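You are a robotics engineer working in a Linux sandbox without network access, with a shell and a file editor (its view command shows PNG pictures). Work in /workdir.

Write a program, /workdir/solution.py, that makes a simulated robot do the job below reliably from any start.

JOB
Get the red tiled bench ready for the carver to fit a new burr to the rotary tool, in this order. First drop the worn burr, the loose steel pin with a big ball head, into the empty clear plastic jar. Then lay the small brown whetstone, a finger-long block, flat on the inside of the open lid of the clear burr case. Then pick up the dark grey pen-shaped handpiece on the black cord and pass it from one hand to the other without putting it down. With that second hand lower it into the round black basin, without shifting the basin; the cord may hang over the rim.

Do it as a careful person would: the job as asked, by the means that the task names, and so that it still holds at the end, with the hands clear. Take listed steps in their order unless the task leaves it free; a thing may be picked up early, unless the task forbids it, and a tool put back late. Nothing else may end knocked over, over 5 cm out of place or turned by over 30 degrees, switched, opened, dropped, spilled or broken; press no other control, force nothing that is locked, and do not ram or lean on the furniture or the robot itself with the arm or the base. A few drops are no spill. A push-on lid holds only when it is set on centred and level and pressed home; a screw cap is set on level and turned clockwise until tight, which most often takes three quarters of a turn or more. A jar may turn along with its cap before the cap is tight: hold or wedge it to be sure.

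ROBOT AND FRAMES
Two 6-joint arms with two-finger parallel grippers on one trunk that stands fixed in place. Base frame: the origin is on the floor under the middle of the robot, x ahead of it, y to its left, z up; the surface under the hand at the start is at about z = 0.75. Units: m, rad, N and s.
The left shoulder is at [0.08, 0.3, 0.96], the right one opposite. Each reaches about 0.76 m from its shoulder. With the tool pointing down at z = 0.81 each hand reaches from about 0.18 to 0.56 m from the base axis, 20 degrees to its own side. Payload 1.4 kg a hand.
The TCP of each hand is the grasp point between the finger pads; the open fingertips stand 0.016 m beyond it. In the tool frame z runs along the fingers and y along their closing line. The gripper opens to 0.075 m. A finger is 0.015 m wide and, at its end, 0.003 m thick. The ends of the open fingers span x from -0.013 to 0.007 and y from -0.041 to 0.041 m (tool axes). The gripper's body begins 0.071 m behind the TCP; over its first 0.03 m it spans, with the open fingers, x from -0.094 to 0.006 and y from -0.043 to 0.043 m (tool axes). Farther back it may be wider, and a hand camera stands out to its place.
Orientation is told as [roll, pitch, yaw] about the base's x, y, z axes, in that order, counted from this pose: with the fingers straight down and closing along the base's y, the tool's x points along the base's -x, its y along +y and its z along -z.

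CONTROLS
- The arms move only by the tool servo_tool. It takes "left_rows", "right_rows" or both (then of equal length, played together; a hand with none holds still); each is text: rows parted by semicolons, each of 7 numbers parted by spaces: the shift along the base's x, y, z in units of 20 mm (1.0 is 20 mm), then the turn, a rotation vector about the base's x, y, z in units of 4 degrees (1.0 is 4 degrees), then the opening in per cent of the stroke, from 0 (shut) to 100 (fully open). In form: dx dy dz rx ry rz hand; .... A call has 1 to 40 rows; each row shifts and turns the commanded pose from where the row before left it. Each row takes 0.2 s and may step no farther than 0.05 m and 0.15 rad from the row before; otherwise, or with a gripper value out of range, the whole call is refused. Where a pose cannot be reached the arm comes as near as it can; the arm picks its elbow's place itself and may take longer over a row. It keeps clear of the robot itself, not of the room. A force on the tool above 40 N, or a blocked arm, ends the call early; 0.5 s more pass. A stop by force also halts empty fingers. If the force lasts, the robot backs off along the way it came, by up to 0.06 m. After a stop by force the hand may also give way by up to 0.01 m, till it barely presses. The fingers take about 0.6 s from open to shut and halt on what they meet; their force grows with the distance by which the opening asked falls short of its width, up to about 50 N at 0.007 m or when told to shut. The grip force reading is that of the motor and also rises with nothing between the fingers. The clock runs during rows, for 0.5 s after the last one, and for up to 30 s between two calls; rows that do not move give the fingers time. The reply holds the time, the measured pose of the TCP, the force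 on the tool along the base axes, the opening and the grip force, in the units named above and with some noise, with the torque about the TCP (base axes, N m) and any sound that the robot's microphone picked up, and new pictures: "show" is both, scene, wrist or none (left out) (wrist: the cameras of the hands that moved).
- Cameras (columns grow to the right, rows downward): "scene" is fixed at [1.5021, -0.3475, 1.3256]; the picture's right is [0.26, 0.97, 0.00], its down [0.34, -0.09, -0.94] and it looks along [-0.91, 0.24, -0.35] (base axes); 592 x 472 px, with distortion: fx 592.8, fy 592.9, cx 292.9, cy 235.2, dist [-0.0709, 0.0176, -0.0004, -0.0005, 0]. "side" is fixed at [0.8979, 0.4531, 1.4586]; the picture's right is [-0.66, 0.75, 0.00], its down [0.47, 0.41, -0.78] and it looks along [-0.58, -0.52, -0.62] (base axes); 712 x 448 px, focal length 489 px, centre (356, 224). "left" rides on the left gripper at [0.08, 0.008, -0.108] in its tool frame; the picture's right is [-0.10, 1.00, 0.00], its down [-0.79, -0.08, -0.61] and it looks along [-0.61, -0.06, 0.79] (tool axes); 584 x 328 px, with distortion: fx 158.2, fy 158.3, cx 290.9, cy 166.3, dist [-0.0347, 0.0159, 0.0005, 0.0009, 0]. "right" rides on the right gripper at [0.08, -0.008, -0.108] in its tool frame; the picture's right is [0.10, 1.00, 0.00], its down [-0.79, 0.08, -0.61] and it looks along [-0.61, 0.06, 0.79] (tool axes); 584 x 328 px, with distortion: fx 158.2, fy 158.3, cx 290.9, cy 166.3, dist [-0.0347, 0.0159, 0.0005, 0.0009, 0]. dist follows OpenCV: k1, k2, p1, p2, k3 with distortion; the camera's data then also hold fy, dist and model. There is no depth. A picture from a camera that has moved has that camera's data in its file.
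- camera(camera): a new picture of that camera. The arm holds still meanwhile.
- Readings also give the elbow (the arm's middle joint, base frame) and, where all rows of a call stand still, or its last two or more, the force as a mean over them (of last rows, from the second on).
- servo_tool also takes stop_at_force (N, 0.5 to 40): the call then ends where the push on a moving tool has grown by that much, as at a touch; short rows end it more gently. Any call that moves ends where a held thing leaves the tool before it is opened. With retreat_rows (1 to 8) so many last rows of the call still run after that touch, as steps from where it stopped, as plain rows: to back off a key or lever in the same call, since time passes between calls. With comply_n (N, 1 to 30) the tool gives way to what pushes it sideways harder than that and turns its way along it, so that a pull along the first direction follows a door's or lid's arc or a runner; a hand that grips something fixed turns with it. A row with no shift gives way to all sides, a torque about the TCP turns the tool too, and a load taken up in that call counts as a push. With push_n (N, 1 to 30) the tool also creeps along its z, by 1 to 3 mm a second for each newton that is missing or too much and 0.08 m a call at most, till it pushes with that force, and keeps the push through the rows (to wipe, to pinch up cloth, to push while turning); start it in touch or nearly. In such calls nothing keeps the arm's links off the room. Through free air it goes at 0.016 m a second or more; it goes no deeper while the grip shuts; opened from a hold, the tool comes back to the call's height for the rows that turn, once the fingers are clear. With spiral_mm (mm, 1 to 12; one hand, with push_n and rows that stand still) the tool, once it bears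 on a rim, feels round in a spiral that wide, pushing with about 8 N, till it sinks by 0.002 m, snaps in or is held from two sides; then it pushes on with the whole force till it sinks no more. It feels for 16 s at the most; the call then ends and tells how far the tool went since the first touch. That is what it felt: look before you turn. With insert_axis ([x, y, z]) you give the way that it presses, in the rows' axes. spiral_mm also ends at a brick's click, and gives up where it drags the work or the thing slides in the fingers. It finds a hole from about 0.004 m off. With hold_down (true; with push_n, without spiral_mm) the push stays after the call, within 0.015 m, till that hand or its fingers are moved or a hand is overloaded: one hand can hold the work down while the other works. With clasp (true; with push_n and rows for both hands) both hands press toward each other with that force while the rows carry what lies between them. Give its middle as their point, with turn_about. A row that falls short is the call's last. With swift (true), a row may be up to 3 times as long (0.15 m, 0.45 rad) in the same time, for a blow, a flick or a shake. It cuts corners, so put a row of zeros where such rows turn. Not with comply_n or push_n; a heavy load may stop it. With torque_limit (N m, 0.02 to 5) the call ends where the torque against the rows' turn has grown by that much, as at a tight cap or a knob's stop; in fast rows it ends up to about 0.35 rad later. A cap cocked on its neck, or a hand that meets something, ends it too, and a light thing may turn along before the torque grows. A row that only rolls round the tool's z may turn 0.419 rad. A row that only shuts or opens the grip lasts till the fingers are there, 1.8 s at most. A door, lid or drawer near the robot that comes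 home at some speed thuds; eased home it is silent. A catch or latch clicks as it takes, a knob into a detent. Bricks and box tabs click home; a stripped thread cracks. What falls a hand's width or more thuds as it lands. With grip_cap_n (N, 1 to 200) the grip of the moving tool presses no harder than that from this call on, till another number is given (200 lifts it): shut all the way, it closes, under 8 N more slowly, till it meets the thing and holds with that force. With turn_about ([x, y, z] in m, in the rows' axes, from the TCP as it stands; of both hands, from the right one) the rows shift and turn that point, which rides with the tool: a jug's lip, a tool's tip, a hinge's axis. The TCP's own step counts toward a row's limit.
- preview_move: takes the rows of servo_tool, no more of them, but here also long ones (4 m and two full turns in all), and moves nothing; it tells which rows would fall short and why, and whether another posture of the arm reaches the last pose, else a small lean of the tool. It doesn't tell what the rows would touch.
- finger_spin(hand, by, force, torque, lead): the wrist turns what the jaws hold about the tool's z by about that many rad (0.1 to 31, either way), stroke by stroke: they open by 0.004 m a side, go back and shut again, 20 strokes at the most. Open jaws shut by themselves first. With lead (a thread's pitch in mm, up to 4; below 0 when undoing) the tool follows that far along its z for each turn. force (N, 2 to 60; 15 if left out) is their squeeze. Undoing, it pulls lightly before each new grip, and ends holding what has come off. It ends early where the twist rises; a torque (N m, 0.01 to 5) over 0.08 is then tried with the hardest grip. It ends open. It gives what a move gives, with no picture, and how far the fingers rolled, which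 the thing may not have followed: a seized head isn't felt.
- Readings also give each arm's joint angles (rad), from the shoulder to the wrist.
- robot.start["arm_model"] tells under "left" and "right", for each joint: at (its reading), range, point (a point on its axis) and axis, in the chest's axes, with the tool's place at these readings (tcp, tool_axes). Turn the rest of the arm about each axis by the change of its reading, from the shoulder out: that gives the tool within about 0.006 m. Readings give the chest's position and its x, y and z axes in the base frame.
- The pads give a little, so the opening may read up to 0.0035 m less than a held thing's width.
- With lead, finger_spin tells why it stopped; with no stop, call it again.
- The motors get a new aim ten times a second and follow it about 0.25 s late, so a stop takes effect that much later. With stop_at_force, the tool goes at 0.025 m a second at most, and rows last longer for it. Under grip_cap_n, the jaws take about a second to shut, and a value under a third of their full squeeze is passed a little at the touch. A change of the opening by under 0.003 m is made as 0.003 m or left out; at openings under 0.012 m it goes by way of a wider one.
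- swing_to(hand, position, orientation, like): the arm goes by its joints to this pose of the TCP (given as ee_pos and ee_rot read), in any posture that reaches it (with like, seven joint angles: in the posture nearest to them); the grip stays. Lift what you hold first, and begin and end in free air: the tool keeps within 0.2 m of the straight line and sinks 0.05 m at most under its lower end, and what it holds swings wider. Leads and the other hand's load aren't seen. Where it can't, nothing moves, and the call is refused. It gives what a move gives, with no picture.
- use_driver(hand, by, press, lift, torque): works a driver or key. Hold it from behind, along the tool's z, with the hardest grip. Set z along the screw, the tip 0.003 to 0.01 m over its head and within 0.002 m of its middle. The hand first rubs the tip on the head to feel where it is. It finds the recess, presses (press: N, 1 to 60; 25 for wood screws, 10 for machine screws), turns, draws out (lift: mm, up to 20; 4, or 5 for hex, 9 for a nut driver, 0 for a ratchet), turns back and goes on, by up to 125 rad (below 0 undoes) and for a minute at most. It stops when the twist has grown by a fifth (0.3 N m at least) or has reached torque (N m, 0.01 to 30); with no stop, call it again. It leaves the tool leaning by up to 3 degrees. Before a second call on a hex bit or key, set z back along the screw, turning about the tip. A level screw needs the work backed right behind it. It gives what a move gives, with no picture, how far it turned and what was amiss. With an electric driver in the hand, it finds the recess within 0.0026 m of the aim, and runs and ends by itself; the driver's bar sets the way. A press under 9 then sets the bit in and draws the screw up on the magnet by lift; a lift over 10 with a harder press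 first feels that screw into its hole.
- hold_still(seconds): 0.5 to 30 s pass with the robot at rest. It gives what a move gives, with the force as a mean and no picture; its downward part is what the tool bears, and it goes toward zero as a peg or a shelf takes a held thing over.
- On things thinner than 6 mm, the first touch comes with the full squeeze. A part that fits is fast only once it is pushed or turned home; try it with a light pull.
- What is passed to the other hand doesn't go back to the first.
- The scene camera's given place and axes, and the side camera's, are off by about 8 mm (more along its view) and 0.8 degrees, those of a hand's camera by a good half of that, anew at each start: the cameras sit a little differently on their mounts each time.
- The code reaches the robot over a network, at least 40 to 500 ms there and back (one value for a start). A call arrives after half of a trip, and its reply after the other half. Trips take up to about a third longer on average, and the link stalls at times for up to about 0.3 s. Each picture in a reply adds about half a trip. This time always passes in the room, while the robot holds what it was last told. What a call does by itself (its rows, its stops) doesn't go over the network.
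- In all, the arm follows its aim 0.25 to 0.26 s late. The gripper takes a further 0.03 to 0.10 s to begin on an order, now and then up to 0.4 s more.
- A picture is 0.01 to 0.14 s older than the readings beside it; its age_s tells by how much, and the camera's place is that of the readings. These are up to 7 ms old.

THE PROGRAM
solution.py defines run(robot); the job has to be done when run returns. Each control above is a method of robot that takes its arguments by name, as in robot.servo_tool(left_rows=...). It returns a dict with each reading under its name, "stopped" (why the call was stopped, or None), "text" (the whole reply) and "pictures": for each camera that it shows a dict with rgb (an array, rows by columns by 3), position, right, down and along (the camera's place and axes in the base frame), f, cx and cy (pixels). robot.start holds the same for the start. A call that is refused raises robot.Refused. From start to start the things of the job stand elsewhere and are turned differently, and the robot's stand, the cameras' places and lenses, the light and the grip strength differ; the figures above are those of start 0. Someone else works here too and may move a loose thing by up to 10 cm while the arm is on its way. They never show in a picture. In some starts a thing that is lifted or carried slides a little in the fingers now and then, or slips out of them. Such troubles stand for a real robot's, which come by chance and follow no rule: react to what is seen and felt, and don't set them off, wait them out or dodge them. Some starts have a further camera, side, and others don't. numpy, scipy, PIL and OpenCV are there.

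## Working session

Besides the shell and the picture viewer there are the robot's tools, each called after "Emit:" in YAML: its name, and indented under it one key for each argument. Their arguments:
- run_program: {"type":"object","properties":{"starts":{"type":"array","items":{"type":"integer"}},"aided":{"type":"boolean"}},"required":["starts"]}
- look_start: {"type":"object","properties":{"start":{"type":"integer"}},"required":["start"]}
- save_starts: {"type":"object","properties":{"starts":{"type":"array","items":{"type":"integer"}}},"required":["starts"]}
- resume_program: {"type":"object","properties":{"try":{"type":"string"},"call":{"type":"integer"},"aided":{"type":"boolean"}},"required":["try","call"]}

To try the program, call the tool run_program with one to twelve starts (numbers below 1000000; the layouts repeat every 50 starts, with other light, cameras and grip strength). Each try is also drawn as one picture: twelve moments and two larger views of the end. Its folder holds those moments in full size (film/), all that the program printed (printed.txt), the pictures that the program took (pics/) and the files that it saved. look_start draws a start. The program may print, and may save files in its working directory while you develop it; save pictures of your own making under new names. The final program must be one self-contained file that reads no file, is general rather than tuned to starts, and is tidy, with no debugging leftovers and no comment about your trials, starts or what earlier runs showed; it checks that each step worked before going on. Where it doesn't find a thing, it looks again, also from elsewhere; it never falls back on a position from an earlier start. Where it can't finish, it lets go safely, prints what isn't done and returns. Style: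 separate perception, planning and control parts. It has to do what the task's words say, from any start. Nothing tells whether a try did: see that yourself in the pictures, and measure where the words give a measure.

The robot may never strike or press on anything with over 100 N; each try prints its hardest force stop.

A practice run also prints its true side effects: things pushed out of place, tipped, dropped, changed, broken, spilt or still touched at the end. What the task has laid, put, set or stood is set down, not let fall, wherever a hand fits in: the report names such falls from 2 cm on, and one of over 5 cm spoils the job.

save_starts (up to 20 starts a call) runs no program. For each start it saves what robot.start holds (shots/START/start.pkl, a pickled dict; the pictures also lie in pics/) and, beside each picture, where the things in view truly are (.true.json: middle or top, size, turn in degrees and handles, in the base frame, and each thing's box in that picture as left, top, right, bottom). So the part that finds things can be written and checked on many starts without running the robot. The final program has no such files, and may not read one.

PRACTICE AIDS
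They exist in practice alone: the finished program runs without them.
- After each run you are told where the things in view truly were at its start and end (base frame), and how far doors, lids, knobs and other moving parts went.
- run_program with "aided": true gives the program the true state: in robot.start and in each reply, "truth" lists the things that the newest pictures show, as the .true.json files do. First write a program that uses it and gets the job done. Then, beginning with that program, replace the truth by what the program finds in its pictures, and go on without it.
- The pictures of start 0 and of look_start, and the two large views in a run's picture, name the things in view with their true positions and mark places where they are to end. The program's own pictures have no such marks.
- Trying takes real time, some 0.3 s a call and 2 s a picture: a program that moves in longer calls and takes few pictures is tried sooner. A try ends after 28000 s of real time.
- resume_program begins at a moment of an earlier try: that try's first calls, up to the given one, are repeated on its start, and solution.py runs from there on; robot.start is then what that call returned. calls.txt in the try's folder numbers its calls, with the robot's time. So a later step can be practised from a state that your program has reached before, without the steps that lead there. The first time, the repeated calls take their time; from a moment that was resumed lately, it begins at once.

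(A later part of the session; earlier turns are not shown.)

```bash
cd /workdir; cat src/b_perc.py | head -520
```

```text
# ----------------------------------------------------------------------------------------------
# Perception
# ----------------------------------------------------------------------------------------------

class View:
    """A hand camera's picture, as channels in which things stand out from the red bench.

    pale is high where a pixel isn't red, whatever its brightness; dull also grows with darkness;
    grey is like dull but linear, so that blur doesn't shift its edges; busy is high on fine texture.
    """

    def __init__(self, picture, pose, opening):
        self.picture, self.pose, self.opening = picture, pose, opening
        self.axes = np.column_stack([picture[key] for key in ("right", "down", "along")])
        self.position = np.array(picture["position"], float)
        smooth = cv2.GaussianBlur(picture["rgb"].astype(np.float32), (0, 0), 0.6)
        red, green, blue = cv2.split(np.log(smooth + 10))
        pale = (green + blue) / 2 - red
        grain = np.abs(red - cv2.GaussianBlur(red, (0, 0), 1.5))
        self.channels = {"pale": pale, "dull": pale - 0.9 * red, "dark": -red, "bright": (green + blue) / 2,
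                         "yellow": green - blue, "grey": smooth @ np.float32([-1.7, 0.5, 0.5]) / 200,
                         "busy": np.log(cv2.GaussianBlur(grain, (0, 0), 2.5) + 0.01)}

    def pixels(self, points):
        """Where points of the base frame show; far outside the picture for those out of its field."""
        local = (points - self.position) @ self.axes
        depth = np.maximum(local[..., 2], 0.3 * np.hypot(local[..., 0], local[..., 1]) + 1e-6)
        x, y = local[..., 0] / depth, local[..., 1] / depth
        k1, k2, p1, p2, k3 = self.picture.get("dist", [0.0] * 5)
        r2 = x * x + y * y
        gain = 1 + r2 * (k1 + r2 * (k2 + r2 * k3))
        column = self.picture["f"] * (x * gain + 2 * p1 * x * y + p2 * (r2 + 2 * x * x))
        row = self.picture.get("fy", self.picture["f"]) * (y * gain + p1 * (r2 + 2 * y * y) + 2 * p2 * x * y)
        return np.stack([column + self.picture["cx"], row + self.picture["cy"]], -1)

    def sample(self, channel, points):
        """The channel at a 2-D array of points; NaN where nothing is seen."""
        return cv2.remap(self.channels[channel], self.pixels(points).astype(np.float32), None, cv2.INTER_LINEAR,
                         borderValue=math.nan)

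    def blanked(self, mask):
        view = copy.copy(self)
        view.channels = {name: np.where(mask, np.float32(math.nan), values) for name, values in self.channels.items()}
        return view

    def without(self, *hulls):
        """The view with the convex hulls of some sets of points blanked out."""
        mask = np.zeros(self.picture["rgb"].shape[:2], np.uint8)
        for points in hulls:
            hull = cv2.convexHull(np.round(self.pixels(points)).astype(np.int32))
            cv2.fillConvexPoly(mask, hull, 1)
            cv2.polylines(mask, [hull], True, 1, 3)
        return self.blanked(mask)

    def without_black(self):
        red = self.picture["rgb"][..., 0].copy()
        return self.blanked(cv2.medianBlur(red, 11) < 0.27 * np.percentile(red, 75))

    def mounted(self, mount):
        """The view from where the camera really sits on the hand, with the hand blanked out."""
        view = copy.copy(self)
        view.position = self.position + self.pose.axes @ mount
        body = box_corners((-0.094, 0.008), (-0.052, 0.052), (-0.13, -0.062))
        return view.without(*[self.pose.to_base(part) for part in (body, *finger_points(self.opening))])


def camera_mount(views):
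    """How far a camera sits from its given place, in the tool frame, from where it sees the open fingers."""
    ticks = np.arange(-0.018, 0.0181, 0.0012)
    shifts = box_corners(ticks, ticks, ticks)
    contrasts = []
    for view in views:
        edges, normals = [], []
        for side in (-1, 1):
            face = side * (view.opening / 2 + 0.0007)
            for z in np.linspace(-0.02, 0.012, 6):
                edges += [(0.005, face + side * np.interp(z, FINGER_DEPTH, FINGER_THICKNESS), z),
                          (np.interp(z, FINGER_DEPTH, FINGER_FRONT), face, z)]
                normals += [(0, side, 0.6), (0, -side, 0)]
            edges += [(0.005, face + side * 0.001, TIP - 0.003)] * 2
            normals += [(0.8, 0, 0.6)] * 2
        inner, outer = (view.sample("dark", view.pose.to_base(edges + gap * np.array(normals) - shifts[:, None]))
                        for gap in (-0.0012, 0.0012))
        contrasts.append(np.nan_to_num(inner - outer))
    fit = 2 * np.tanh(np.max(contrasts, axis=0) / 0.5).sum(axis=1) - ((shifts / 0.012) ** 2).sum(axis=1)
    weights = np.exp(fit - fit.max())
    return weights @ shifts / weights.sum()


@dataclass
class Edge:
    """A stretch of a thing's outline: the channel is higher at the inner points than at the outer ones.

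    With several levels the channel's least value over them counts, which leaves an upright thing's footprint.
    A stretch that doesn't always show has a least_fit.
    """
    channel: str
    inner: np.ndarray
    outer: np.ndarray
    levels: tuple
    contrast: float
    bias: float = 0.0
    least_fit: float = -1.0


@dataclass
class Outline:
    """What a thing looks like from above, and how finely it is searched for.

    A fit of least_score counts where the thing is expected, one of sure_score anywhere.
    """
    edges: list
    step: float
    least_score: float
    sure_score: float = 1.0
    period: float = 0.0
    yaw_step: float = 0.0


def straight_edge(channel, start, end, inset, outset, levels, contrast, count=7):
    """An edge that runs anticlockwise round the thing."""
    points = np.linspace(start, end, count)
    normal = unit(np.array([end[1] - start[1], start[0] - end[0]]))
    return Edge(channel, points - inset * normal, points + outset * normal, levels, contrast)


def round_edges(channel, inner, outer, levels, contrast):
    return [Edge(channel, inner * arc, outer * arc, levels, contrast) for arc in np.split(circle(36)[:, :2], 4)]


def mirrored(*points):
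    return np.array([(x, side * y) for x, y in points for side in (-1, 1)])


def burr_outline():
    """A thin line that stops at both ends, unlike the joints between the tiles."""
    level, half = (BURR_SHANK,), BURR_LENGTH / 2 - 0.004
    edges = []
    for side in (-1, 1):
        end = np.array([(side * (half - inset), 0) for inset in (0, 0.004, 0.008)])
        beyond = end + (side * 0.017, 0)
        beside = np.vstack([beyond + (0, 0.009), beyond - (0, 0.009)])
        edges += [straight_edge("pale", (-side * half, 0), (side * half, 0), 0, 0.0055, level, 0.15),
                  Edge("pale", end, beyond, level, 0.15),
                  Edge("pale", beside, np.vstack([beyond, beyond]), level, 0.08, bias=0.14)]
    return Outline(edges, 0.0015, 0.78, 0.86, math.pi, math.radians(6))


def burr_in_jar_outline():
    half, level = BURR_LENGTH / 2 - 0.006, (BURR_BALL,)
    edges = [straight_edge("bright", (-side * half, 0), (side * half, 0), 0, 0.005, level, 0.1) for side in (-1, 1)]
    return Outline(edges, 0.0015, 0.7, 1.0, math.pi, math.radians(6))


def stone_outline(channel, levels, contrast):
    """The end toward the robot may lie at the bench's edge and merge with the floor."""
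    x, y, gap = STONE_LENGTH / 2, STONE_WIDTH / 2, 0.0045
    sides = [((gap - x, -y), (x - gap, -y)), ((x - gap, y), (gap - x, y)),
             ((x, gap - y), (x, y - gap)), ((-x, y - gap), (-x, gap - y))]
    edges = [straight_edge(channel, *side, gap, gap, levels, contrast) for side in sides]
    edges[-1].least_fit = 0.55
    return Outline(edges, 0.003, 0.66, 0.72, math.pi, math.radians(7.5))


def held_stone_outline():
    """The end toward the camera, which the fingers don't hide."""
    x, y = STONE_LENGTH / 2, STONE_WIDTH / 2 - 0.005
    edges = [straight_edge(channel, (-x, y), (-x, -y), 0.003, 0.003, (0.0,), 0.7) for channel in ("dark", "dull")]
    return Outline(edges, 0.001, 0.4)


def lid_outline():
    """The lid's x points over the hinge to the tray, where the rack of burrs makes a fine texture."""
    x, y, gap, level = LID_WIDTH / 2, LID_LENGTH / 2, 0.005, (LID_FLOOR,)
    sides = [((-x, y - gap), (-x, gap - y)), ((gap - x, -y), (x + 0.02, -y)), ((x + 0.02, y), (gap - x, y))]
    edges = [straight_edge("pale", *side, gap, gap, level, 0.15) for side in sides]
    rack = np.linspace((0.085, -0.035), (0.085, 0.035), 5)
    edges.append(Edge("busy", rack, rack - (0.09, 0), level, 0.6))
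    return Outline(edges, 0.004, 0.5, 0.66, 2 * math.pi, math.radians(6))


def handpiece_edges(first, last, contrast):
    """The nose's end and the flanks up to a station; the handpiece's x points from its nose to its cord."""
    level, nose = (PEN_RADIUS,), mirrored((-0.062, 0.004))
    edges = [Edge("dull", np.vstack([nose, nose]), mirrored((-0.073, 0.008), (-0.086, 0.003)), level, contrast),
             Edge("dull", nose, mirrored((-0.04, 0.006)), level, 0.3, bias=0.6)]
    for stations in np.split(np.linspace(first, last, 12), 2):
        radii = np.interp(stations, *PEN_PROFILE)
        edges += [Edge("dull", np.column_stack([stations, side * (radii - 0.004)]),
                       np.column_stack([stations, side * (radii + 0.005)]), level, contrast) for side in (-1, 1)]
    return edges


def handpiece_outline():
    tail = Edge("dull", mirrored((0.065, 0.007)), mirrored((0.11, 0.012)), (PEN_RADIUS,), 0.4)
    return Outline(handpiece_edges(-0.062, 0.07, 0.4) + [tail], 0.003, 0.62, 0.72, 2 * math.pi, math.radians(4))


def handpiece_front_outline():
    """Its flanks may merge with the dark hand that holds it."""
    *edges, left, right = handpiece_edges(-0.062, 0.0, 0.7)
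    left.least_fit = right.least_fit = 0.4
    return Outline(edges + [left, right], 0.002, 0.5, 1.0, 2 * math.pi, math.radians(4))


def handpiece_in_basin_outline():
    level = (PEN_RADIUS,)
    edges = [straight_edge("bright", (0.015 - side * 0.04, -side * PEN_RADIUS), (0.015 + side * 0.04, -side * PEN_RADIUS),
                           0.009, 0.008, level, 0.3) for side in (-1, 1)]
    return Outline(edges, 0.003, 0.82, 1.0, math.pi, math.radians(6))


OUTLINES = {
    "basin": Outline(round_edges("dull", BASIN_RADIUS - 0.016, BASIN_RADIUS + 0.016, (BASIN_HEIGHT,), 0.6),
                     0.005, 0.5, 0.55),
    "lid": lid_outline(),
    "handpiece": handpiece_outline(),
    "jar": Outline(round_edges("pale", JAR_RADIUS - 0.013, JAR_RADIUS + 0.007, (0.0, JAR_HEIGHT), 0.2),
                   0.003, 0.5, 0.6),
    "bottle": Outline(round_edges("yellow", 0.004, 0.03, (0.8 * BOTTLE_HEIGHT,), 0.8), 0.003, 0.6, 0.6),
    "stone": stone_outline("dull", (0.0, STONE_HEIGHT), 0.25),
    "burr": burr_outline(),
}
BURR_IN_JAR = burr_in_jar_outline()
HANDPIECE_IN_BASIN = handpiece_in_basin_outline()
STONE_ON_LID = stone_outline("dark", (STONE_HEIGHT,), 0.12)
HELD_OUTLINES = {"burr": replace(OUTLINES["burr"], least_score=0.5), "stone": held_stone_outline()}
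HANDPIECE_FRONT = handpiece_front_outline()
UNSEEN_FIT = 0.3


def outline_scores(view, outline, plane, xs, ys, yaws):
    """How well the outline fits at each yaw and each place of a square grid on the plane, 1 at best."""
    step = xs[1] - xs[0]
    margin = math.ceil(max(np.linalg.norm([*edge.inner, *edge.outer], axis=1).max() for edge in outline.edges) / step)
    ticks = [values[0] + step * np.arange(-margin, len(values) + margin) for values in (xs, ys)]
    ground = plane.to_base(np.concatenate(np.meshgrid(*ticks, [0.0], indexing="ij"), -1))
    plans = {(channel, levels): np.min([view.sample(channel, ground + z * plane.axes[:, 2]) for z in levels], axis=0)
             for channel, levels in {(edge.channel, edge.levels) for edge in outline.edges}}
    scores = []
    for yaw in yaws:
        rotation = slant(yaw)[:2, :2]
        fits = []
        for edge in outline.edges:
            inner, outer = (np.array([plans[edge.channel, edge.levels][i:i + len(xs), j:j + len(ys)]
                                      for i, j in np.round(points @ rotation.T / step).astype(int) + margin])
                            for points in (edge.inner, edge.outer))
            contrast = np.tanh((inner - outer + edge.bias) / edge.contrast)
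            fits.append(np.maximum(np.nan_to_num(contrast, nan=UNSEEN_FIT).mean(axis=0), edge.least_fit))
        scores.append(0.75 * np.mean(fits, axis=0) + 0.25 * np.min(fits, axis=0))
    return np.array(scores)


def locate(view, outline, around, span, yaw_doubt=math.pi, plane=BENCH):
    """The best fit of an outline on the plane, within span (along x and y) and yaw_doubt of a guess."""
    yaw, yaw_doubt = (around.yaw, yaw_doubt) if yaw_doubt < outline.period / 2 else (0.0, outline.period / 2)
    yaws = yaw + np.linspace(-yaw_doubt, yaw_doubt, 1 + 2 * math.ceil(yaw_doubt / (outline.yaw_step or 1)))
    xs, ys = (middle + outline.step * np.arange(-count, count + 1)
              for middle, count in zip(around.xy, np.ceil(np.ones(2) * span / outline.step)))
    scores = outline_scores(view, outline, plane, xs, ys, yaws)
    k, i, j = np.unravel_index(scores.argmax(), scores.shape)
    ticks = outline.step * np.linspace(-3, 3, 19)
    xs, ys = xs[i] + ticks, ys[j] + ticks
    yaws = np.unique(yaws[k] + min(outline.yaw_step, yaw_doubt) * np.linspace(-1.5, 1.5, 9))
    scores = outline_scores(view, outline, plane, xs, ys, yaws)
    weights = np.exp((scores - scores.max()) / 0.025)
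    weights /= weights.sum()
    return Thing(np.array([weights.sum((0, 2)) @ xs, weights.sum((0, 1)) @ ys]),
                 wrapped(weights.sum((1, 2)) @ yaws), float(scores.max()))


def shows(view, outline, frame, span, yaw_doubt):
    """Whether the outline fits about where the frame is."""
    return locate(view, outline, Thing(np.zeros(2)), span, yaw_doubt, frame).score >= outline.least_score


def fit_size(view, outline, thing):
    """Refines a fit by letting the bench seem nearer or farther, as it does when the hand's tilt is read wrongly."""
    rises = np.linspace(-0.025, 0.025, 7)
    fits = [locate(view, outline, thing, 0.03, 0.25, BENCH.shifted(rise * UP)) for rise in rises]
    scores = np.array([fit.score for fit in fits]) - 100 * rises ** 2
    weights = np.exp((scores - scores.max()) / 0.025)
    return Thing(weights @ [fit.xy for fit in fits] / weights.sum(), fits[scores.argmax()].yaw, scores.max())


def fit_contour(view, channel, guess, points, normals, doubt, reaches):
    """Lays a flat contour on the picture's edges, where the channel drops along its outward normals.

    doubt tells how far the guess of its frame may be off, along and about its axes. Returns the frame and
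    the share of the points that lie on an edge.
    """
    steps = np.linspace(-1, 1, 61)

    def moved(change):
        return guess @ Pose((change * doubt)[:3], turn((change * doubt)[3:]))

    def misses(change):
        return strength * ((view.pixels(moved(change).to_base(points)) - found) * across).sum(axis=1)

    best = np.zeros(6)
    for reach in reaches:
        frame = moved(best)
        spokes = frame.to_base(points[:, None] + reach * steps[:, None] * normals[:, None])
        profile = view.sample(channel, spokes)
        drop = np.nan_to_num(profile[:, :-10] - profile[:, 10:])
        found = view.pixels(spokes[np.arange(len(points)), 5 + (drop * (1 - 0.5 * steps[5:-5] ** 2)).argmax(axis=1)])
        strength = np.clip(drop.max(axis=1) / 0.2, 0, 1) * np.isfinite(profile[:, 15:-15]).all(axis=1)
        tangent = view.pixels(frame.to_base(points + 0.001 * np.cross(UP, normals))) - view.pixels(spokes[:, 30])
        across = tangent[:, ::-1] * (1, -1) / (np.linalg.norm(tangent, axis=1, keepdims=True) + 1e-9)
        best = least_squares(lambda change: np.append(np.arcsinh(misses(change) / 0.7), change), best).x
    return moved(best), np.mean((strength > 0.5) & (np.abs(misses(best)) < 1.5))


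def fit_rim(view, name, thing):
    """Places the jar or the basin in space by the circle of its rim."""
    radius, height = ROUND_BULK[name]
    channel, reaches = ("pale", (0.012, 0.008, 0.006)) if name == "jar" else ("dull", (0.03, 0.02, 0.012))
    guess = thing.on().shifted(height * UP)
    normals = circle(60)
    if name == "basin":
        wall_shows = ((view.position - guess.to_base(radius * normals)) * (normals - 0.35 * UP)).sum(axis=1) > 0
        normals = normals[~wall_shows]
    rim, agreeing = fit_contour(view, channel, guess, radius * normals, normals, (0.02, 0.02, 0.01, 0.06, 0.06, 0), reaches)
    return Thing(rim.position[:2], 0.0, (thing.score + agreeing) / 2, rim.position[2] - BENCH_Z - height)


def facing(view, handpiece):
    """The handpiece's frame, rolled about its axis so that its z points at the camera."""
    axis, centre = handpiece.axes[:, 0], handpiece.to_base(PEN_RADIUS * UP)
    sideways = unit(np.cross(view.position - centre, axis))
    return Pose(centre, np.column_stack([axis, sideways, np.cross(axis, sideways)])).moved(-PEN_RADIUS * UP)


def sight_handpiece(view, guess, span):
    """The frame of a handpiece in the air, or None; the width of its front tells how far off it is."""
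    stations = np.linspace(-0.064, 0.006, 24)
    radii = np.interp(stations, *PEN_PROFILE)
    middle = np.array([stations.mean(), 0, PEN_RADIUS])
    points = [(station, side * radius, PEN_RADIUS) for side in (-1, 1) for station, radius in zip(stations, radii)]
    points += [(PEN_PROFILE[0][0], y, PEN_RADIUS) for y in np.linspace(-0.005, 0.005, 6)]
    normals = np.repeat([-LEFT, LEFT, -AHEAD], [len(stations), len(stations), 6], axis=0)
    sightings = []
    for shift in np.linspace(-0.7, 0.7, 3) * span:
        plane = facing(view, guess.shifted(shift * unit(guess.to_base(middle) - view.position)))
        match = locate(view, HANDPIECE_FRONT, Thing(np.zeros(2)), span, min(10 * span, 0.3), plane)
        frame, agreeing = fit_contour(view, "grey", match.on(plane).moved(middle), points - middle, normals,
                                      (0.02, 0.01, 0.025, 0, 0.06, 0.15), (0.007, 0.005, 0.005))
        if match.score >= HANDPIECE_FRONT.least_score and agreeing > 0.5:
            sightings.append((match.score + agreeing, frame.moved(-middle)))
    return max(sightings, key=lambda sighting: sighting[0])[1] if sightings else None


def slid_in_hand(view, name, held):
    """Where a thing lies in the hand now, given where it lay; it can only have slid along the fingers' faces."""
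    if name not in HELD_OUTLINES:
        return held
    match = locate(view, HELD_OUTLINES[name], Thing(np.zeros(2)), (0.02, 0.001), 0.05, view.pose @ held)
    return held.moved(match.xy[0] * AHEAD) if match.score >= HELD_OUTLINES[name].least_score else held


class Scene:
    """Where the things on the bench were last seen."""

    REACHED_X, REACHED_Y = (0.23, 0.69), (-0.53, 0.53)
    SMALL_THINGS_X = 0.57
    CORD_SWING = math.radians(80)

    def __init__(self):
        self.things = {}

    def others(self, *names):
        return {name: thing for name, thing in self.things.items() if name not in names}

    def _match(self, name, view, around, span, yaw_doubt):
        lookalikes = {"burr": self.others(name), "stone": self.others(name, "basin")}.get(name, {})
        view = view.without(*[thing.on().to_base(bulk_points(other)) for other, thing in lookalikes.items()])
        thing = locate(view, OUTLINES[name], around, span, yaw_doubt)
        if name in ("jar", "basin"):
            return fit_rim(view, name, thing)
        return fit_size(view, OUTLINES[name], thing) if name == "stone" else thing

    def _match_widely(self, name, view, around, span, yaw_doubt):
        """A sure match in the part of a window that the hands can work in, or None."""
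        low, high = np.transpose([self.REACHED_X, self.REACHED_Y])
        if name in ("burr", "stone"):
            view, high = view.without_black(), (self.SMALL_THINGS_X, high[1])
        low, high = (np.clip(around.xy + sign * span, low, high) for sign in (-1, 1))
        thing = self._match(name, view, Thing((low + high) / 2, around.yaw), (high - low) / 2 + 0.001, yaw_doubt)
        return thing if thing.score >= OUTLINES[name].sure_score else None

    def _rematch(self, name, view, span):
        """The match within span of a thing's last place, and a clearly better one around there or None."""
        yaw_doubt = 0.7 if name in ("handpiece", "lid") else math.pi
        near = self._match(name, view, self.things[name], span, yaw_doubt)
        other = self._match_widely(name, view, self.things[name], 0.13, yaw_doubt)
        return near, other if other and other.score >= near.score + 0.08 else None

    def search(self, name, views):
        """Looks for a thing on all of the bench that the views show well; nearer sightings count more."""
        sightings = []
        for view in views:
            around = Thing(np.array([np.mean(self.REACHED_X), view.position[1]]))
            thing = self._match_widely(name, view, around, 0.28, self.CORD_SWING if name == "handpiece" else math.pi)
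            if thing:
                sightings.append((thing.score - 0.4 * np.linalg.norm(thing.xy - view.position[:2]), thing))
        if sightings:
            self.things[name] = max(sightings, key=lambda sighting: sighting[0])[1]
        return bool(sightings)

    def track(self, name, view):
        """Looks for a thing where it was and around there. Returns it, or None."""
        near, other = self._rematch(name, view, 0.024)
        if other is None and near.score < OUTLINES[name].least_score:
            return None
        self.things[name] = other or near
        return self.things[name]

    def has_left(self, name, view, leeway):
        """Whether a thing, much of which the hand may hide, clearly shows farther off than leeway."""
        other = self._rematch(name, view, leeway)[1]
        if other is None or other.apart(self.things[name]) <= leeway:
            return False
        self.things[name] = other
        return True

    def burr_in_jar(self, view):
        return shows(view, BURR_IN_JAR, self.things["jar"].on(), 0.018, math.pi)

    def stone_on_lid(self, view):
        """Whether the whetstone shows within the lid's walls."""
        floor = self.things["lid"].on() @ Pose(LID_FLOOR * UP, slant(math.pi / 2))
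        stone = locate(view, STONE_ON_LID, Thing(np.zeros(2)), 0.022, 0.8, floor)
        extent = np.abs(floor.to_local(stone.on(floor).to_base(bulk_points("stone")))).max(axis=0)
        return stone.score >= STONE_ON_LID.least_score and (extent[:2] < (LID_LENGTH / 2, LID_WIDTH / 2)).all()

    def handpiece_in_basin(self, view):
        slope = self.things["basin"].on() @ Pose(0.02 * UP, slant(pitch=math.radians(20)))
        return shows(view, HANDPIECE_IN_BASIN, slope, (0.015, 0.04), 0.8)
```

```bash
cd /workdir; cat src/c_plan.py
```

```text
# ----------------------------------------------------------------------------------------------
# Planning
# ----------------------------------------------------------------------------------------------

class Reach:
    """Tells from the arm's model how far a pose lies inside the arm's limits."""

    def __init__(self, model, chest):
        point, axis = np.array(model["point"]), np.array(model["axis"])
        self.base = np.array(chest) + [point[0, 0], point[0, 1], point[1, 2]]
        self.offset = np.linalg.norm((point[1] - point[0])[:2])
        upper, fore = point[3] - point[1], point[4] - point[3]
        self.upper, self.fore = np.linalg.norm(upper), np.linalg.norm(fore)
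        self.elbow_zero = model["at"][3] - math.acos(upper @ fore / self.upper / self.fore)
        wrist = point[6] + axis[6] * ((point[5] - point[6]) @ axis[6])
        self.link = np.linalg.norm(np.cross(wrist - point[4], axis[4]))
        self.wrist = (wrist - model["tcp"]) @ np.array(model["tool_axes"]).T
        self.limits = np.array(model["range"])

    def _in_arm_plane(self, pose):
        """The level way out to the wrist, the fingers' pitch, and the forearm's end from the shoulder."""
        offset = pose.to_base(self.wrist) - self.base
        out = heading(math.atan2(offset[1], offset[0]))
        pitch = math.atan2(pose.axes[:, 2] @ out, pose.axes[2, 2]) % (2 * math.pi)
        return out, pitch, offset @ out - self.offset - self.link * math.sin(pitch), offset[2] - self.link * math.cos(pitch)

    def spare_length(self, pose):
        """How far the arm is from being stretched (m)."""
        return self.upper + self.fore - math.hypot(*self._in_arm_plane(pose)[2:])

    def slack(self, pose):
        """Positive where the pose is reached with some room to spare, in about radians."""
        stretch = 5 * (self.spare_length(pose) - 0.012)
        if stretch < 0:
            return stretch
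        out, pitch, radial, rise = self._in_arm_plane(pose)
        span, fingers = math.hypot(radial, rise), pose.axes[:, 2]
        cosine = (self.upper ** 2 + span ** 2 - self.fore ** 2) / (2 * self.upper * span)
        shoulder = math.atan2(radial, rise) - math.acos(np.clip(cosine, -1, 1))
        forearm = math.atan2(radial - self.upper * math.sin(shoulder), rise - self.upper * math.cos(shoulder))
        ahead = math.sin(pitch) * UP - math.cos(pitch) * out
        angles = [shoulder, forearm - shoulder + self.elbow_zero, pitch - forearm - self.elbow_zero,
                  math.acos(np.clip(fingers[1] * out[0] - fingers[0] * out[1], -1, 1)),
                  math.acos(np.clip(-pose.axes[:, 0] @ ahead, -1, 1))]
        low, high = self.limits[[1, 3, 4, 5, 6]].T
        return min(stretch, np.min(angles - low) - 0.08, np.min(high - angles) - 0.08)

    def eased(self, pose, measure=None):
        """The pose, with the fingers leant outward as little as is needed for the measure, slack by default."""
        measure = measure or self.slack
        offset = pose.position - self.base
        sideways = heading(math.atan2(offset[1], offset[0]) - math.pi / 2)
        leant = [Pose(pose.position, turn(lean * sideways) @ pose.axes) for lean in np.radians(range(61))]
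        return next((each for each in leant if measure(each) >= 0), None) or max(leant, key=measure)

    def short_of_stretch(self, pose):
        """Eases a pose that would stretch the arm, whose elbow could then flip over."""
        return self.eased(pose, lambda each: self.spare_length(each) - 0.007)


def hand_points(opening):
    """Points on the hull of the fingers, the gripper's body and the camera, in the tool frame."""
    body = box_corners(np.linspace(-0.094, 0.006, 7), np.linspace(-0.046, 0.046, 7), (-0.071, -0.1))
    bracket = box_corners(np.linspace(0, 0.07, 5), (-0.012, 0.012), (-0.112,))
    camera = [(x, y, z) for x, z in ((0.07, -0.12), (0.087, -0.103), (0.104, -0.12)) for y in (-0.022, 0, 0.022)]
    return np.vstack([body, bracket, camera, *finger_points(opening)])


def beyond_box(*excess):
    """Signed distance from a solid, given how far points lie beyond each of its perpendicular bounds."""
    excess = np.stack(excess)
    return np.linalg.norm(np.maximum(excess, 0), axis=0) + np.minimum(excess.max(axis=0), 0)


def distance_to(name, thing, points):
    """Signed distances of points from a thing on the bench."""
    x, y, z = thing.on().to_local(points).T
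    if name in OBLONG_BULK:
        back, front, half_width, height = OBLONG_BULK[name]
        return beyond_box(np.maximum(back - x, x - front), np.abs(y) - half_width, z - height)
    radius, height = ROUND_BULK[name]
    if name == "basin":
        inside = np.interp(z, [0, height], [BASIN_FLOOR_RADIUS, BASIN_MOUTH_RADIUS])
        half_wall = (radius - BASIN_MOUTH_RADIUS) / 2
        return beyond_box(np.abs(np.hypot(x, y) - inside - half_wall) - half_wall, z - height)
    return beyond_box(np.hypot(x, y) - radius, z - height)


def clearance(pose, points, obstacles):
    placed = pose.to_base(points)
    return min([distance_to(name, thing, placed).min() for name, thing in obstacles.items()] + [1.0])


def pose_cost(pose, reach, points, obstacles):
    """What speaks against working at a pose: it grows as the arm stretches and as the hand nears things."""
    hover = pose.shifted(0.04 * UP)
    if min(reach.slack(pose), reach.slack(hover) + 0.03) < 0:
        return math.inf
    room = clearance(pose, points, obstacles)
    if room < -0.01:
        return math.inf
    return 15 * max(0.0, 0.03 - reach.spare_length(hover)) + 40 * max(0.0, 0.03 - room) + 400 * max(0.0, 0.008 - room)


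def choose(options, reach, opening, obstacles, what):
    """The best of some (pose, cost) options."""
    points = hand_points(opening)
    best, least = None, math.inf
    for pose, cost in sorted(options, key=lambda option: option[1]):
        if cost >= least:
            break
        cost += pose_cost(pose, reach, points, obstacles)
        if cost < least:
            best, least = pose, cost
    if best is None:
        raise Setback(f"there is no clear pose within reach to {what}")
    return best


@dataclass
class Grip:
    """How a thing is taken from the bench."""
    name: str
    opening: float
    release: float
    widths: tuple
    station: float = 0.0
    pitches: tuple = tuple(range(0, 41, 4))
    preferred_pitch: float = 0.0
    look_from: tuple = (0.0, 0.0, 0.03)
    yaws: tuple = (0.0, math.pi)


BURR_GRIP = Grip("burr", 0.028, 0.018, (0.0005, 0.008), station=-0.002)
STONE_GRIP = Grip("stone", 0.058, 0.04, (0.022, 0.033), pitches=tuple(range(8, 33, 4)), preferred_pitch=12,
                  look_from=(0.0, 0.0, 0.04))
REAR_GRIP = Grip("handpiece", 0.062, STROKE, (0.02, 0.034), station=0.047, look_from=(-0.065, 0.0, 0.05), yaws=(0.0,))
FRONT_GRIP = Grip("handpiece", 0.056, 0.045, (0.015, 0.03), station=-0.038, look_from=(0.0, 0.0, 0.05), yaws=(0.0,))


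def plan_grasp(grip, thing, reach, obstacles):
    """The tool's pose with its fingertips on the bench on either side of the thing."""
    spot = thing.on().to_base(grip.station * AHEAD)
    options = []
    for yaw in (wrapped(thing.yaw + flip) for flip in grip.yaws):
        for pitch in grip.pitches:
            for roll in range(-24, 25, 4):
                axes = attitude(yaw, *np.radians([pitch, roll]))
                cost = math.radians(abs(pitch - grip.preferred_pitch) + 4 * abs(roll)) + 0.15 * abs(yaw)
                options.append((Pose(spot, axes).backed_off(TIP), cost))
    return choose(options, reach, grip.opening, obstacles, f"take the {grip.name}")


def carried_along(pose, before, after):
    """A pose that keeps its place by a thing which is now seen a little elsewhere, perhaps end for end."""
    after = Thing(after.xy, before.yaw + wrapped(after.yaw - before.yaw, math.pi), rise=after.rise)
    return after.on() @ before.on().inverse @ pose


def in_hand(grasp, thing):
    """A thing's frame in the tool's after a grasp; one with like ends counts as pointing away from the camera."""
    frame = thing.on()
    if frame.axes[:, 0] @ grasp.axes[:, 0] > 0:
        frame = Pose(frame.position, frame.axes @ slant(math.pi))
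    return grasp.inverse @ frame


def squared_up(handpiece, tool):
    """The handpiece's frame once the fingers have shut on it: midway between them, with its z up them."""
    spot = tool.to_local(handpiece.to_base((FRONT_GRIP.station, 0, PEN_RADIUS))) * (1, 0, 1)
    axis = handpiece.axes[:, 0] @ tool.axes
    axes = DOWN @ slant(pitch=math.atan2(-axis[2], -axis[0]))
    return tool @ Pose(spot, axes).moved((-FRONT_GRIP.station, 0, -PEN_RADIUS))


def plan_low_carry(start, goal, points, obstacles):
    """Poses on the lowest way over the bench that is clear; the hand turns on the way, at its start or at its end."""
    least_room = min(0.025, *[clearance(pose, points, obstacles) - 0.004 for pose in (start, goal)])
    for height in np.arange(BENCH_Z + 0.035, SAFE_Z, 0.015):
        first, last = (pose.raised_to(height) for pose in (start, goal))
        for middle in (first.towards(last, 0.5), Pose(first.position, last.axes), Pose(last.position, first.axes)):
            way = [a.towards(b, share) for a, b in ((first, middle), (middle, last)) for share in np.linspace(0, 1, 9)]
            if all(clearance(pose, points, obstacles) > least_room for pose in way):
                return [first, middle, last, goal]
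    return [start.raised_to(SAFE_Z), goal.raised_to(SAFE_Z), goal]


def plan_burr_drop(held, jar, reach, obstacles):
    """The burr slants into the middle of the jar's mouth, its shank first."""
    middle = jar.on().to_base((JAR_HEIGHT - 0.01) * UP)
    options = [(Pose(middle, attitude(yaw, math.radians(pitch))).moved(-held.position), abs(pitch - 28) / 57 + abs(yaw))
               for pitch in range(16, 45, 4) for yaw in np.radians(range(-60, 61, 15))]
    return choose(options, reach, BURR_GRIP.release, obstacles, "drop the burr")


def plan_stone_laying(held, tool, lid, reach, obstacles):
    """The whetstone lies along the lid, the way round that takes less turning, and as level as the arm can hold it."""
    middle = lid.on().to_base(LID_FLOOR * UP)
    options = [(Pose(middle, slant(yaw, *np.radians([pitch, roll]))) @ held.inverse,
                0.5 * abs(yaw - lean_and_yaw(tool.axes)[1]) + (abs(roll) + 3 * pitch) / 10)
               for yaw in (lid.yaw - math.pi / 2, lid.yaw + math.pi / 2)
               for roll in range(-24, 25, 2) for pitch in (0, 4, 8)]
    return choose(options, reach, STONE_GRIP.release, obstacles, "lay the whetstone down")


def beside_lid(lay, lid):
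    """Where the whetstone waits over bare bench, while the camera sees the lid past it."""
    return lay.shifted(slant(lid.yaw) @ (-0.08, 0.0, 0.02))


HANDOVER_Z = BENCH_Z + 0.13
HANDOVER_ROLL = math.radians(55)


def plan_take(handpiece, side):
    """The second hand's grasp on the front of a handpiece in the air; that hand comes from its own side."""
    axis = handpiece.axes[:, 0]
    axes = attitude(0.0, math.radians(3), -side * HANDOVER_ROLL)
    askew = math.asin(axis @ axes[:, 1])
    spot = handpiece.to_base((FRONT_GRIP.station, 0, PEN_RADIUS))
    return Pose(spot, axes @ turn(-askew * UP)).moved((0.003, 0, 0.002))


TAKE_STANDOFFS = (0.075, 0.035, 0.0)


def plan_offer(held, handpiece, side, giver, taker, obstacles):
    """The first hand's pose for the handover: in easy reach of both arms, and over bare bench."""
    axes = slant(roll=side * HANDOVER_ROLL)
    hand, shaft = hand_points(STROKE), bulk_points("handpiece")
    best, most = None, -math.inf
    for x in np.arange(0.38, 0.54, 0.02):
        for y in np.arange(-0.25, 0.251, 0.02):
            frame = Pose(np.array([x, y, HANDOVER_Z]), axes).moved(-PEN_RADIUS * UP)
            offer, take = frame @ held.inverse, plan_take(frame, side)
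            slack = min(giver.slack(offer.shifted(0.02 * UP)), *[taker.slack(take.backed_off(way)) for way in TAKE_STANDOFFS])
            room = min(clearance(offer, hand, obstacles), clearance(take, hand, obstacles), 0.035)
            bare = min(clearance(Thing(np.array([x, y])).on().shifted(0.05 * UP), shaft, obstacles), 0.05)
            merit = min(slack, 0.25) + 10 * room + 4 * bare - np.linalg.norm([x, y] - handpiece.xy)
            if slack > 0 and room > 0.01 and merit > most:
                best, most = offer, merit
    if best is None:
        raise Setback("there is no room to pass the handpiece")
    return best


def plan_lowering(held, basin, reach, obstacles):
    """The handpiece stands nose down on the basin's floor, so that its stiff cord leads over the rim."""
    nose = basin.on().to_base((0.012 - BASIN_FLOOR_RADIUS, 0, BASIN_FLOOR + 0.004))
    options = [(Pose(nose, slant(0.0, math.radians(23), math.radians(roll))).moved((PEN_LENGTH / 2, 0, -PEN_RADIUS))
                @ held.inverse, abs(roll) / 20) for roll in range(-30, 31, 3)]
    return choose(options, reach, FRONT_GRIP.release, obstacles, "lower the handpiece")


def plan_vantage(name, thing, reach, shift=(0.0, 0.0, 0.0)):
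    """A pose above everything on the bench, from which the camera sees a thing and the bench around it."""
    offset = {"jar": (0, 0, 0.175), "basin": (-0.03, 0, 0.19)}.get(name, (0, 0, 0.15))
    return reach.eased(Pose(at_height(thing.xy, BENCH_Z) + offset + shift, attitude()))


def plan_survey(side, reach, thorough=False):
    """Poses from which a hand's camera sees its half of the bench."""
    spots = [(0.34, 0.28, -8), (0.49, 0.2, 8)] + thorough * [(0.47, 0.38, 8), (0.4, 0.08, 0)]
    return [reach.eased(Pose(np.array([x, side * y, BENCH_Z + 0.2]), attitude(pitch=math.radians(pitch))))
            for x, y, pitch in spots]


def plan_rest(side):
    return Pose(np.array([0.33, side * 0.3, BENCH_Z + 0.2]), attitude())
```

```bash
cd /workdir; cat src/d_ctrl.py; cat dev/tail.py
```

```text
# ----------------------------------------------------------------------------------------------
# Control
# ----------------------------------------------------------------------------------------------

class Link:
    """The robot, with its newest readings."""

    def __init__(self, robot):
        self.robot = robot
        self.reading = robot.start

    def servo(self, **arguments):
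        try:
            self.reading = self.robot.servo_tool(**arguments)
        except self.robot.Refused as refusal:
            raise Setback(f"a move was refused: {refusal}")
        return self.reading


class Arm:
    """One arm. It keeps count of the commanded pose (aim), which the soft joints follow with a lag."""

    ROW_TURN = 0.11
    FULL_SQUEEZE = 200

    def __init__(self, link, side):
        self.link, self.side = link, side
        self.name = "left" if side > 0 else "right"
        start = link.robot.start
        self.reach = Reach(start["arm_model"][self.name], start["chest position"])
        self.aim = self.pose
        self.asked_opening = self.opening
        self.squeeze = self.FULL_SQUEEZE
        self.mount = np.zeros(3)
        self.grip = None
        self.held = None

    @property
    def pose(self):
        reading = self.link.reading
        axes = Rotation.from_euler("xyz", reading[f"{self.name}_ee_rot"]).as_matrix() @ DOWN
        return Pose(np.array(reading[f"{self.name}_ee_pos"]), axes)

    @property
    def opening(self):
        return self.link.reading[f"{self.name}_opening"]

    @property
    def holding(self):
        """Whether the fingers still stand as far apart as the thing that they took is wide."""
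        return self.grip is not None and self.grip.widths[0] <= self.opening <= self.grip.widths[1]

    def view_of(self, reply):
        return View(reply["pictures"][self.name], self.pose, self.opening)

    def snapshot(self):
        return self.view_of(self.link.robot.camera(camera=self.name))

    def look(self):
        return self.snapshot().mounted(self.mount)

    def _row(self, shift=np.zeros(3), rotation=np.zeros(3)):
        numbers = [*(shift / 0.02), *(np.degrees(rotation) / 4), np.clip(100 * self.asked_opening / STROKE, 0, 100)]
        return " ".join(f"{number:.4f}" for number in numbers)

    def _play(self, rows):
        """Plays rows; returns why they were cut short, or None."""
        reply = self.link.servo(**{f"{self.name}_rows": ";".join(rows)}, grip_cap_n=self.squeeze)
        trouble = reply["stopped"] or next((line for line in reply["text"].splitlines() if "out of reach" in line), None)
        if trouble:
            self.aim = self.pose
        return trouble

    def follow(self, poses, step):
        """Leads the aim through the poses, by step (m) a row; returns why it was cut short, or None."""
        path = [self.aim]
        for goal in map(self.reach.short_of_stretch, poses):
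            start = path[-1]
            (lean0, yaw0), (lean1, yaw1) = lean_and_yaw(start.axes), lean_and_yaw(goal.axes)
            angle = np.linalg.norm(lean1 - lean0) + abs(yaw1 - yaw0)
            count = math.ceil(max(np.linalg.norm(goal.position - start.position) / step, angle / self.ROW_TURN) - 1e-6)
            path += [start.towards(goal, (k + 1) / count) for k in range(count)]
        rows = [self._row(b.position - a.position, turn_vector(b.axes @ a.axes.T)) for a, b in zip(path, path[1:])]
        for first in range(0, len(rows), 39):
            trouble = self._play(rows[first:first + 39] + [self._row()])
            if trouble:
                return trouble
        self.aim = path[-1]
        return None

    def move(self, *poses, step=0.01):
        trouble = self.follow(poses, step)
        if trouble and "out of reach" not in trouble:
            raise Setback(f"the {self.name} arm stopped: {trouble}")

    def corrected(self, goal):
        """The aim that would bring the tool to the goal if its lag stayed as it is."""
        pose = self.pose
        return Pose(self.aim.position + goal.position - pose.position, goal.axes @ pose.axes.T @ self.aim.axes)

    def settle(self, goal, within=0.002, rounds=3):
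        """Goes to a goal nearby and corrects the lag until the readings show the tool there."""
        for _ in range(rounds):
            pose = self.pose
            if (np.linalg.norm(goal.position - pose.position) < within
                    and np.linalg.norm(turn_vector(goal.axes @ pose.axes.T)) < 0.025):
                break
            self.move(self.corrected(goal))

    def pass_through(self, poses, step=0.025):
        """Goes through poses in free air, making up for how far the arm sags under a load."""
        sag = max(0.0, self.aim.position[2] - self.pose.position[2]) if self.holding else 0.0
        *way, goal = [pose.shifted(sag * UP) for pose in poses]
        self.move(*map(self.reach.eased, way), goal, step=step)

    def travel(self, goal, height=SAFE_Z):
        """Up, across at a height that clears what is on the bench, and down to the goal."""
        first, last = (pose.raised_to(height) for pose in (self.pose if self.holding else self.aim, goal))
        self.pass_through([first.towards(last, share) for share in np.linspace(0, 1, 5)] + [goal])

    def is_near(self, goal):
        pose = self.pose
        return (np.linalg.norm((goal.position - pose.position)[:2]) < 0.03
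                and np.linalg.norm(turn_vector(goal.axes @ pose.axes.T)) < 0.5)

    def set_opening(self, opening):
        self.asked_opening = opening
        self._play([self._row()] * 5)

    def close_on(self, grip, held):
        """Shuts the fingers on a thing whose frame in the tool's is held."""
        self.set_opening(0.0)
        self.grip, self.held = grip, held
        self.check_hold()

    def check_hold(self):
        if not self.holding:
            raise Setback(f"the {self.grip.name} isn't in the {self.name} hand")

    def release(self):
        opening = self.grip.release
        self.grip = self.held = None
        self.set_opening(opening)
        self.squeeze = self.FULL_SQUEEZE

    def feel_down(self, goal, spare=0.02, load=0.0):
        """Lowers the tool through the goal, by spare at the most, till something bears it.

        load is the weight (N) of what the hand holds.
        """
        hover = goal.raised_to(min(goal.position[2] + 0.012, self.pose.position[2]))
        self.move(self.corrected(hover), step=0.008)
        stalled = 0
        while self.pose.position[2] > goal.position[2] - spare:
            before, aim = self.pose.position[2], self.aim
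            if not stalled and before > goal.position[2] + 0.002:
                aim = aim.towards(self.corrected(Pose(at_height(goal.position, before), self.pose.axes)), 0.6)
            if self.follow([aim.shifted(-0.003 * UP)], 0.002):
                return
            stalled = stalled + 1 if before - self.pose.position[2] < 0.0008 else 0
            borne = self.link.reading[f"{self.name}_wrist_force"][2] > 3.0 - load
            if stalled >= (2 if borne else 9):
                self.move(self.aim.shifted(0.003 * UP))
                return
        raise Setback(f"the {self.name} hand felt nothing where the surface should be")


# ---- development only ----
import pickle, traceback, sys
NOTES = open('notes.txt', 'w')
def note(*a): NOTES.write(' '.join(map(str, a)) + '\n'); NOTES.flush()
TN = {'burr':'round burr','jar':'plastic jar','stone':'small whetstone','lid':'burr case lid','handpiece':'rotary handpiece','basin':'black rubber basin','bottle':'glue bottle'}
class Rec:
    def __init__(s, robot):
        s.r = robot; s.log = [('start', {}, robot.start)]; s.Refused = robot.Refused; s.start = robot.start; s.last = robot.start
    def __getattr__(s, n):
        f = getattr(s.r, n)
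        def g(**k):
            out = f(**k)
            fr = sys._getframe(1); names = []
            while fr: names.append(fr.f_code.co_name); fr = fr.f_back
            names = [x for x in names if hasattr(Job, x) or x in ('feel_down', 'close_on', 'release')]
            k = dict(k, tag='/'.join(reversed(names)))
            if n == 'camera': k['reading'] = {a: b for a, b in s.last.items() if a not in ('pictures', 'text', 'truth', 'arm_model')}
            else: s.last = out
            s.log.append((n, k, out))
            if out.get('stopped'): note(len(s.log) - 1, 'STOP', k['tag'], out['stopped'])
            for line in out['text'].splitlines():
                if 'out of reach' in line or 'sound' in line or 'heard' in line: note(len(s.log) - 1, k['tag'], line[:150])
            return out
        return g
    def truth(s, name):
        for n, k, o in reversed(s.log):
            for t in o.get('truth', []):
                if t['name'] == TN[name] and (name != 'lid' or 'top' in t):
                    yaw = math.radians(t.get('yaw') if t.get('yaw') is not None else -90) + (name != 'stone') * math.pi / 2
                    return np.array(t.get('centre', t.get('top'))), yaw
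_run = run
def run(robot):
    r = Rec(robot)
    def err(name, th):
        t = r.truth(name)
        if th is None: return 'NONE'
        txt = f'{th.xy.round(3)} {math.degrees(th.yaw):.0f} s={th.score:.2f} rise={th.rise*1000:.0f}'
        if t is None: return txt
        per = OUTLINES[name].period
        return txt + f' err={((th.xy - t[0][:2]) * 1000).round()} {math.degrees(wrapped(th.yaw - t[1], per)) if per else 0:.0f}'
    tr, se, sl, sh, bj, cm = Scene.track, Scene.search, slid_in_hand, sight_handpiece, Scene.burr_in_jar, camera_mount
    def track(s, name, *a):
        th = tr(s, name, *a); note(len(r.log) - 1, 'track', name, r.log[-1][1]['tag'].split('/', 1)[-1], err(name, th)); return th
    def search(s, name, *a):
        ok = se(s, name, *a); note(len(r.log) - 1, 'search', name, err(name, s.things[name] if ok else None)); return ok
    def slid(v, name, held):
        h = sl(v, name, held); name == 'handpiece' and note(len(r.log) - 1, 'op', v.opening); name != 'handpiece' and note(len(r.log) - 1, 'slid', name, (h.position * 1000).round(), 'by', round(float(held.to_local(h.position)[0] * 1000), 1) if h is not held else 'unseen', 'op', v.opening); return h
    def sight(v, guess, span):
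        p = sh(v, guess, span); t = r.truth('handpiece'); S = (-0.038, 0, PEN_RADIUS)
        note(len(r.log) - 1, 'sight', None if p is None else f'at {(v.pose.to_local(p.to_base(S)) * 1000).round()} moved {((p.to_base(S) - guess.to_base(S)) @ v.pose.axes * 1000).round()} axis {np.degrees(p.axes[:, 0] @ v.pose.axes).round()[1:]}'); return p
    sol = Scene.stone_on_lid
    def onlid(s, v):
        floor = s.things["lid"].on() @ Pose(LID_FLOOR * UP, slant(math.pi / 2))
        st = locate(v, STONE_ON_LID, Thing(np.zeros(2)), 0.022, 0.8, floor)
        ok = sol(s, v); note(len(r.log) - 1, 'shows lid', (st.xy * 1000).round(), round(math.degrees(st.yaw)), f'{ok}:{st.score:.2f}'); return ok
    Scene.stone_on_lid = onlid
    def shw(v, o, f, span, yd):
        sc = locate(v, o, Thing(np.zeros(2)), span, yd, f).score
        note(len(r.log) - 1, 'shows', [k for k, x in globals().items() if x is o][0], round(sc, 2)); return sc >= o.least_score
    globals()['shows'] = shw
    def mount(v):
        m = cm(v); note('mount', (m * 1000).round(1)); return m
    Scene.track, Scene.search = track, search
    globals().update(slid_in_hand=slid, sight_handpiece=sight, camera_mount=mount)
    def prnt(*a): note(len(r.log) - 1, '!!', *a); __builtins__['print'](*a) if isinstance(__builtins__, dict) else __builtins__.print(*a)
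    globals()['print'] = prnt
    try: _run(r)
    except Exception: traceback.print_exc(); note(traceback.format_exc())
    finally:
        note('time', r.last['time_s'], 'calls', len(r.log))
        pickle.dump(r.log, open('log.pkl', 'wb'))
```

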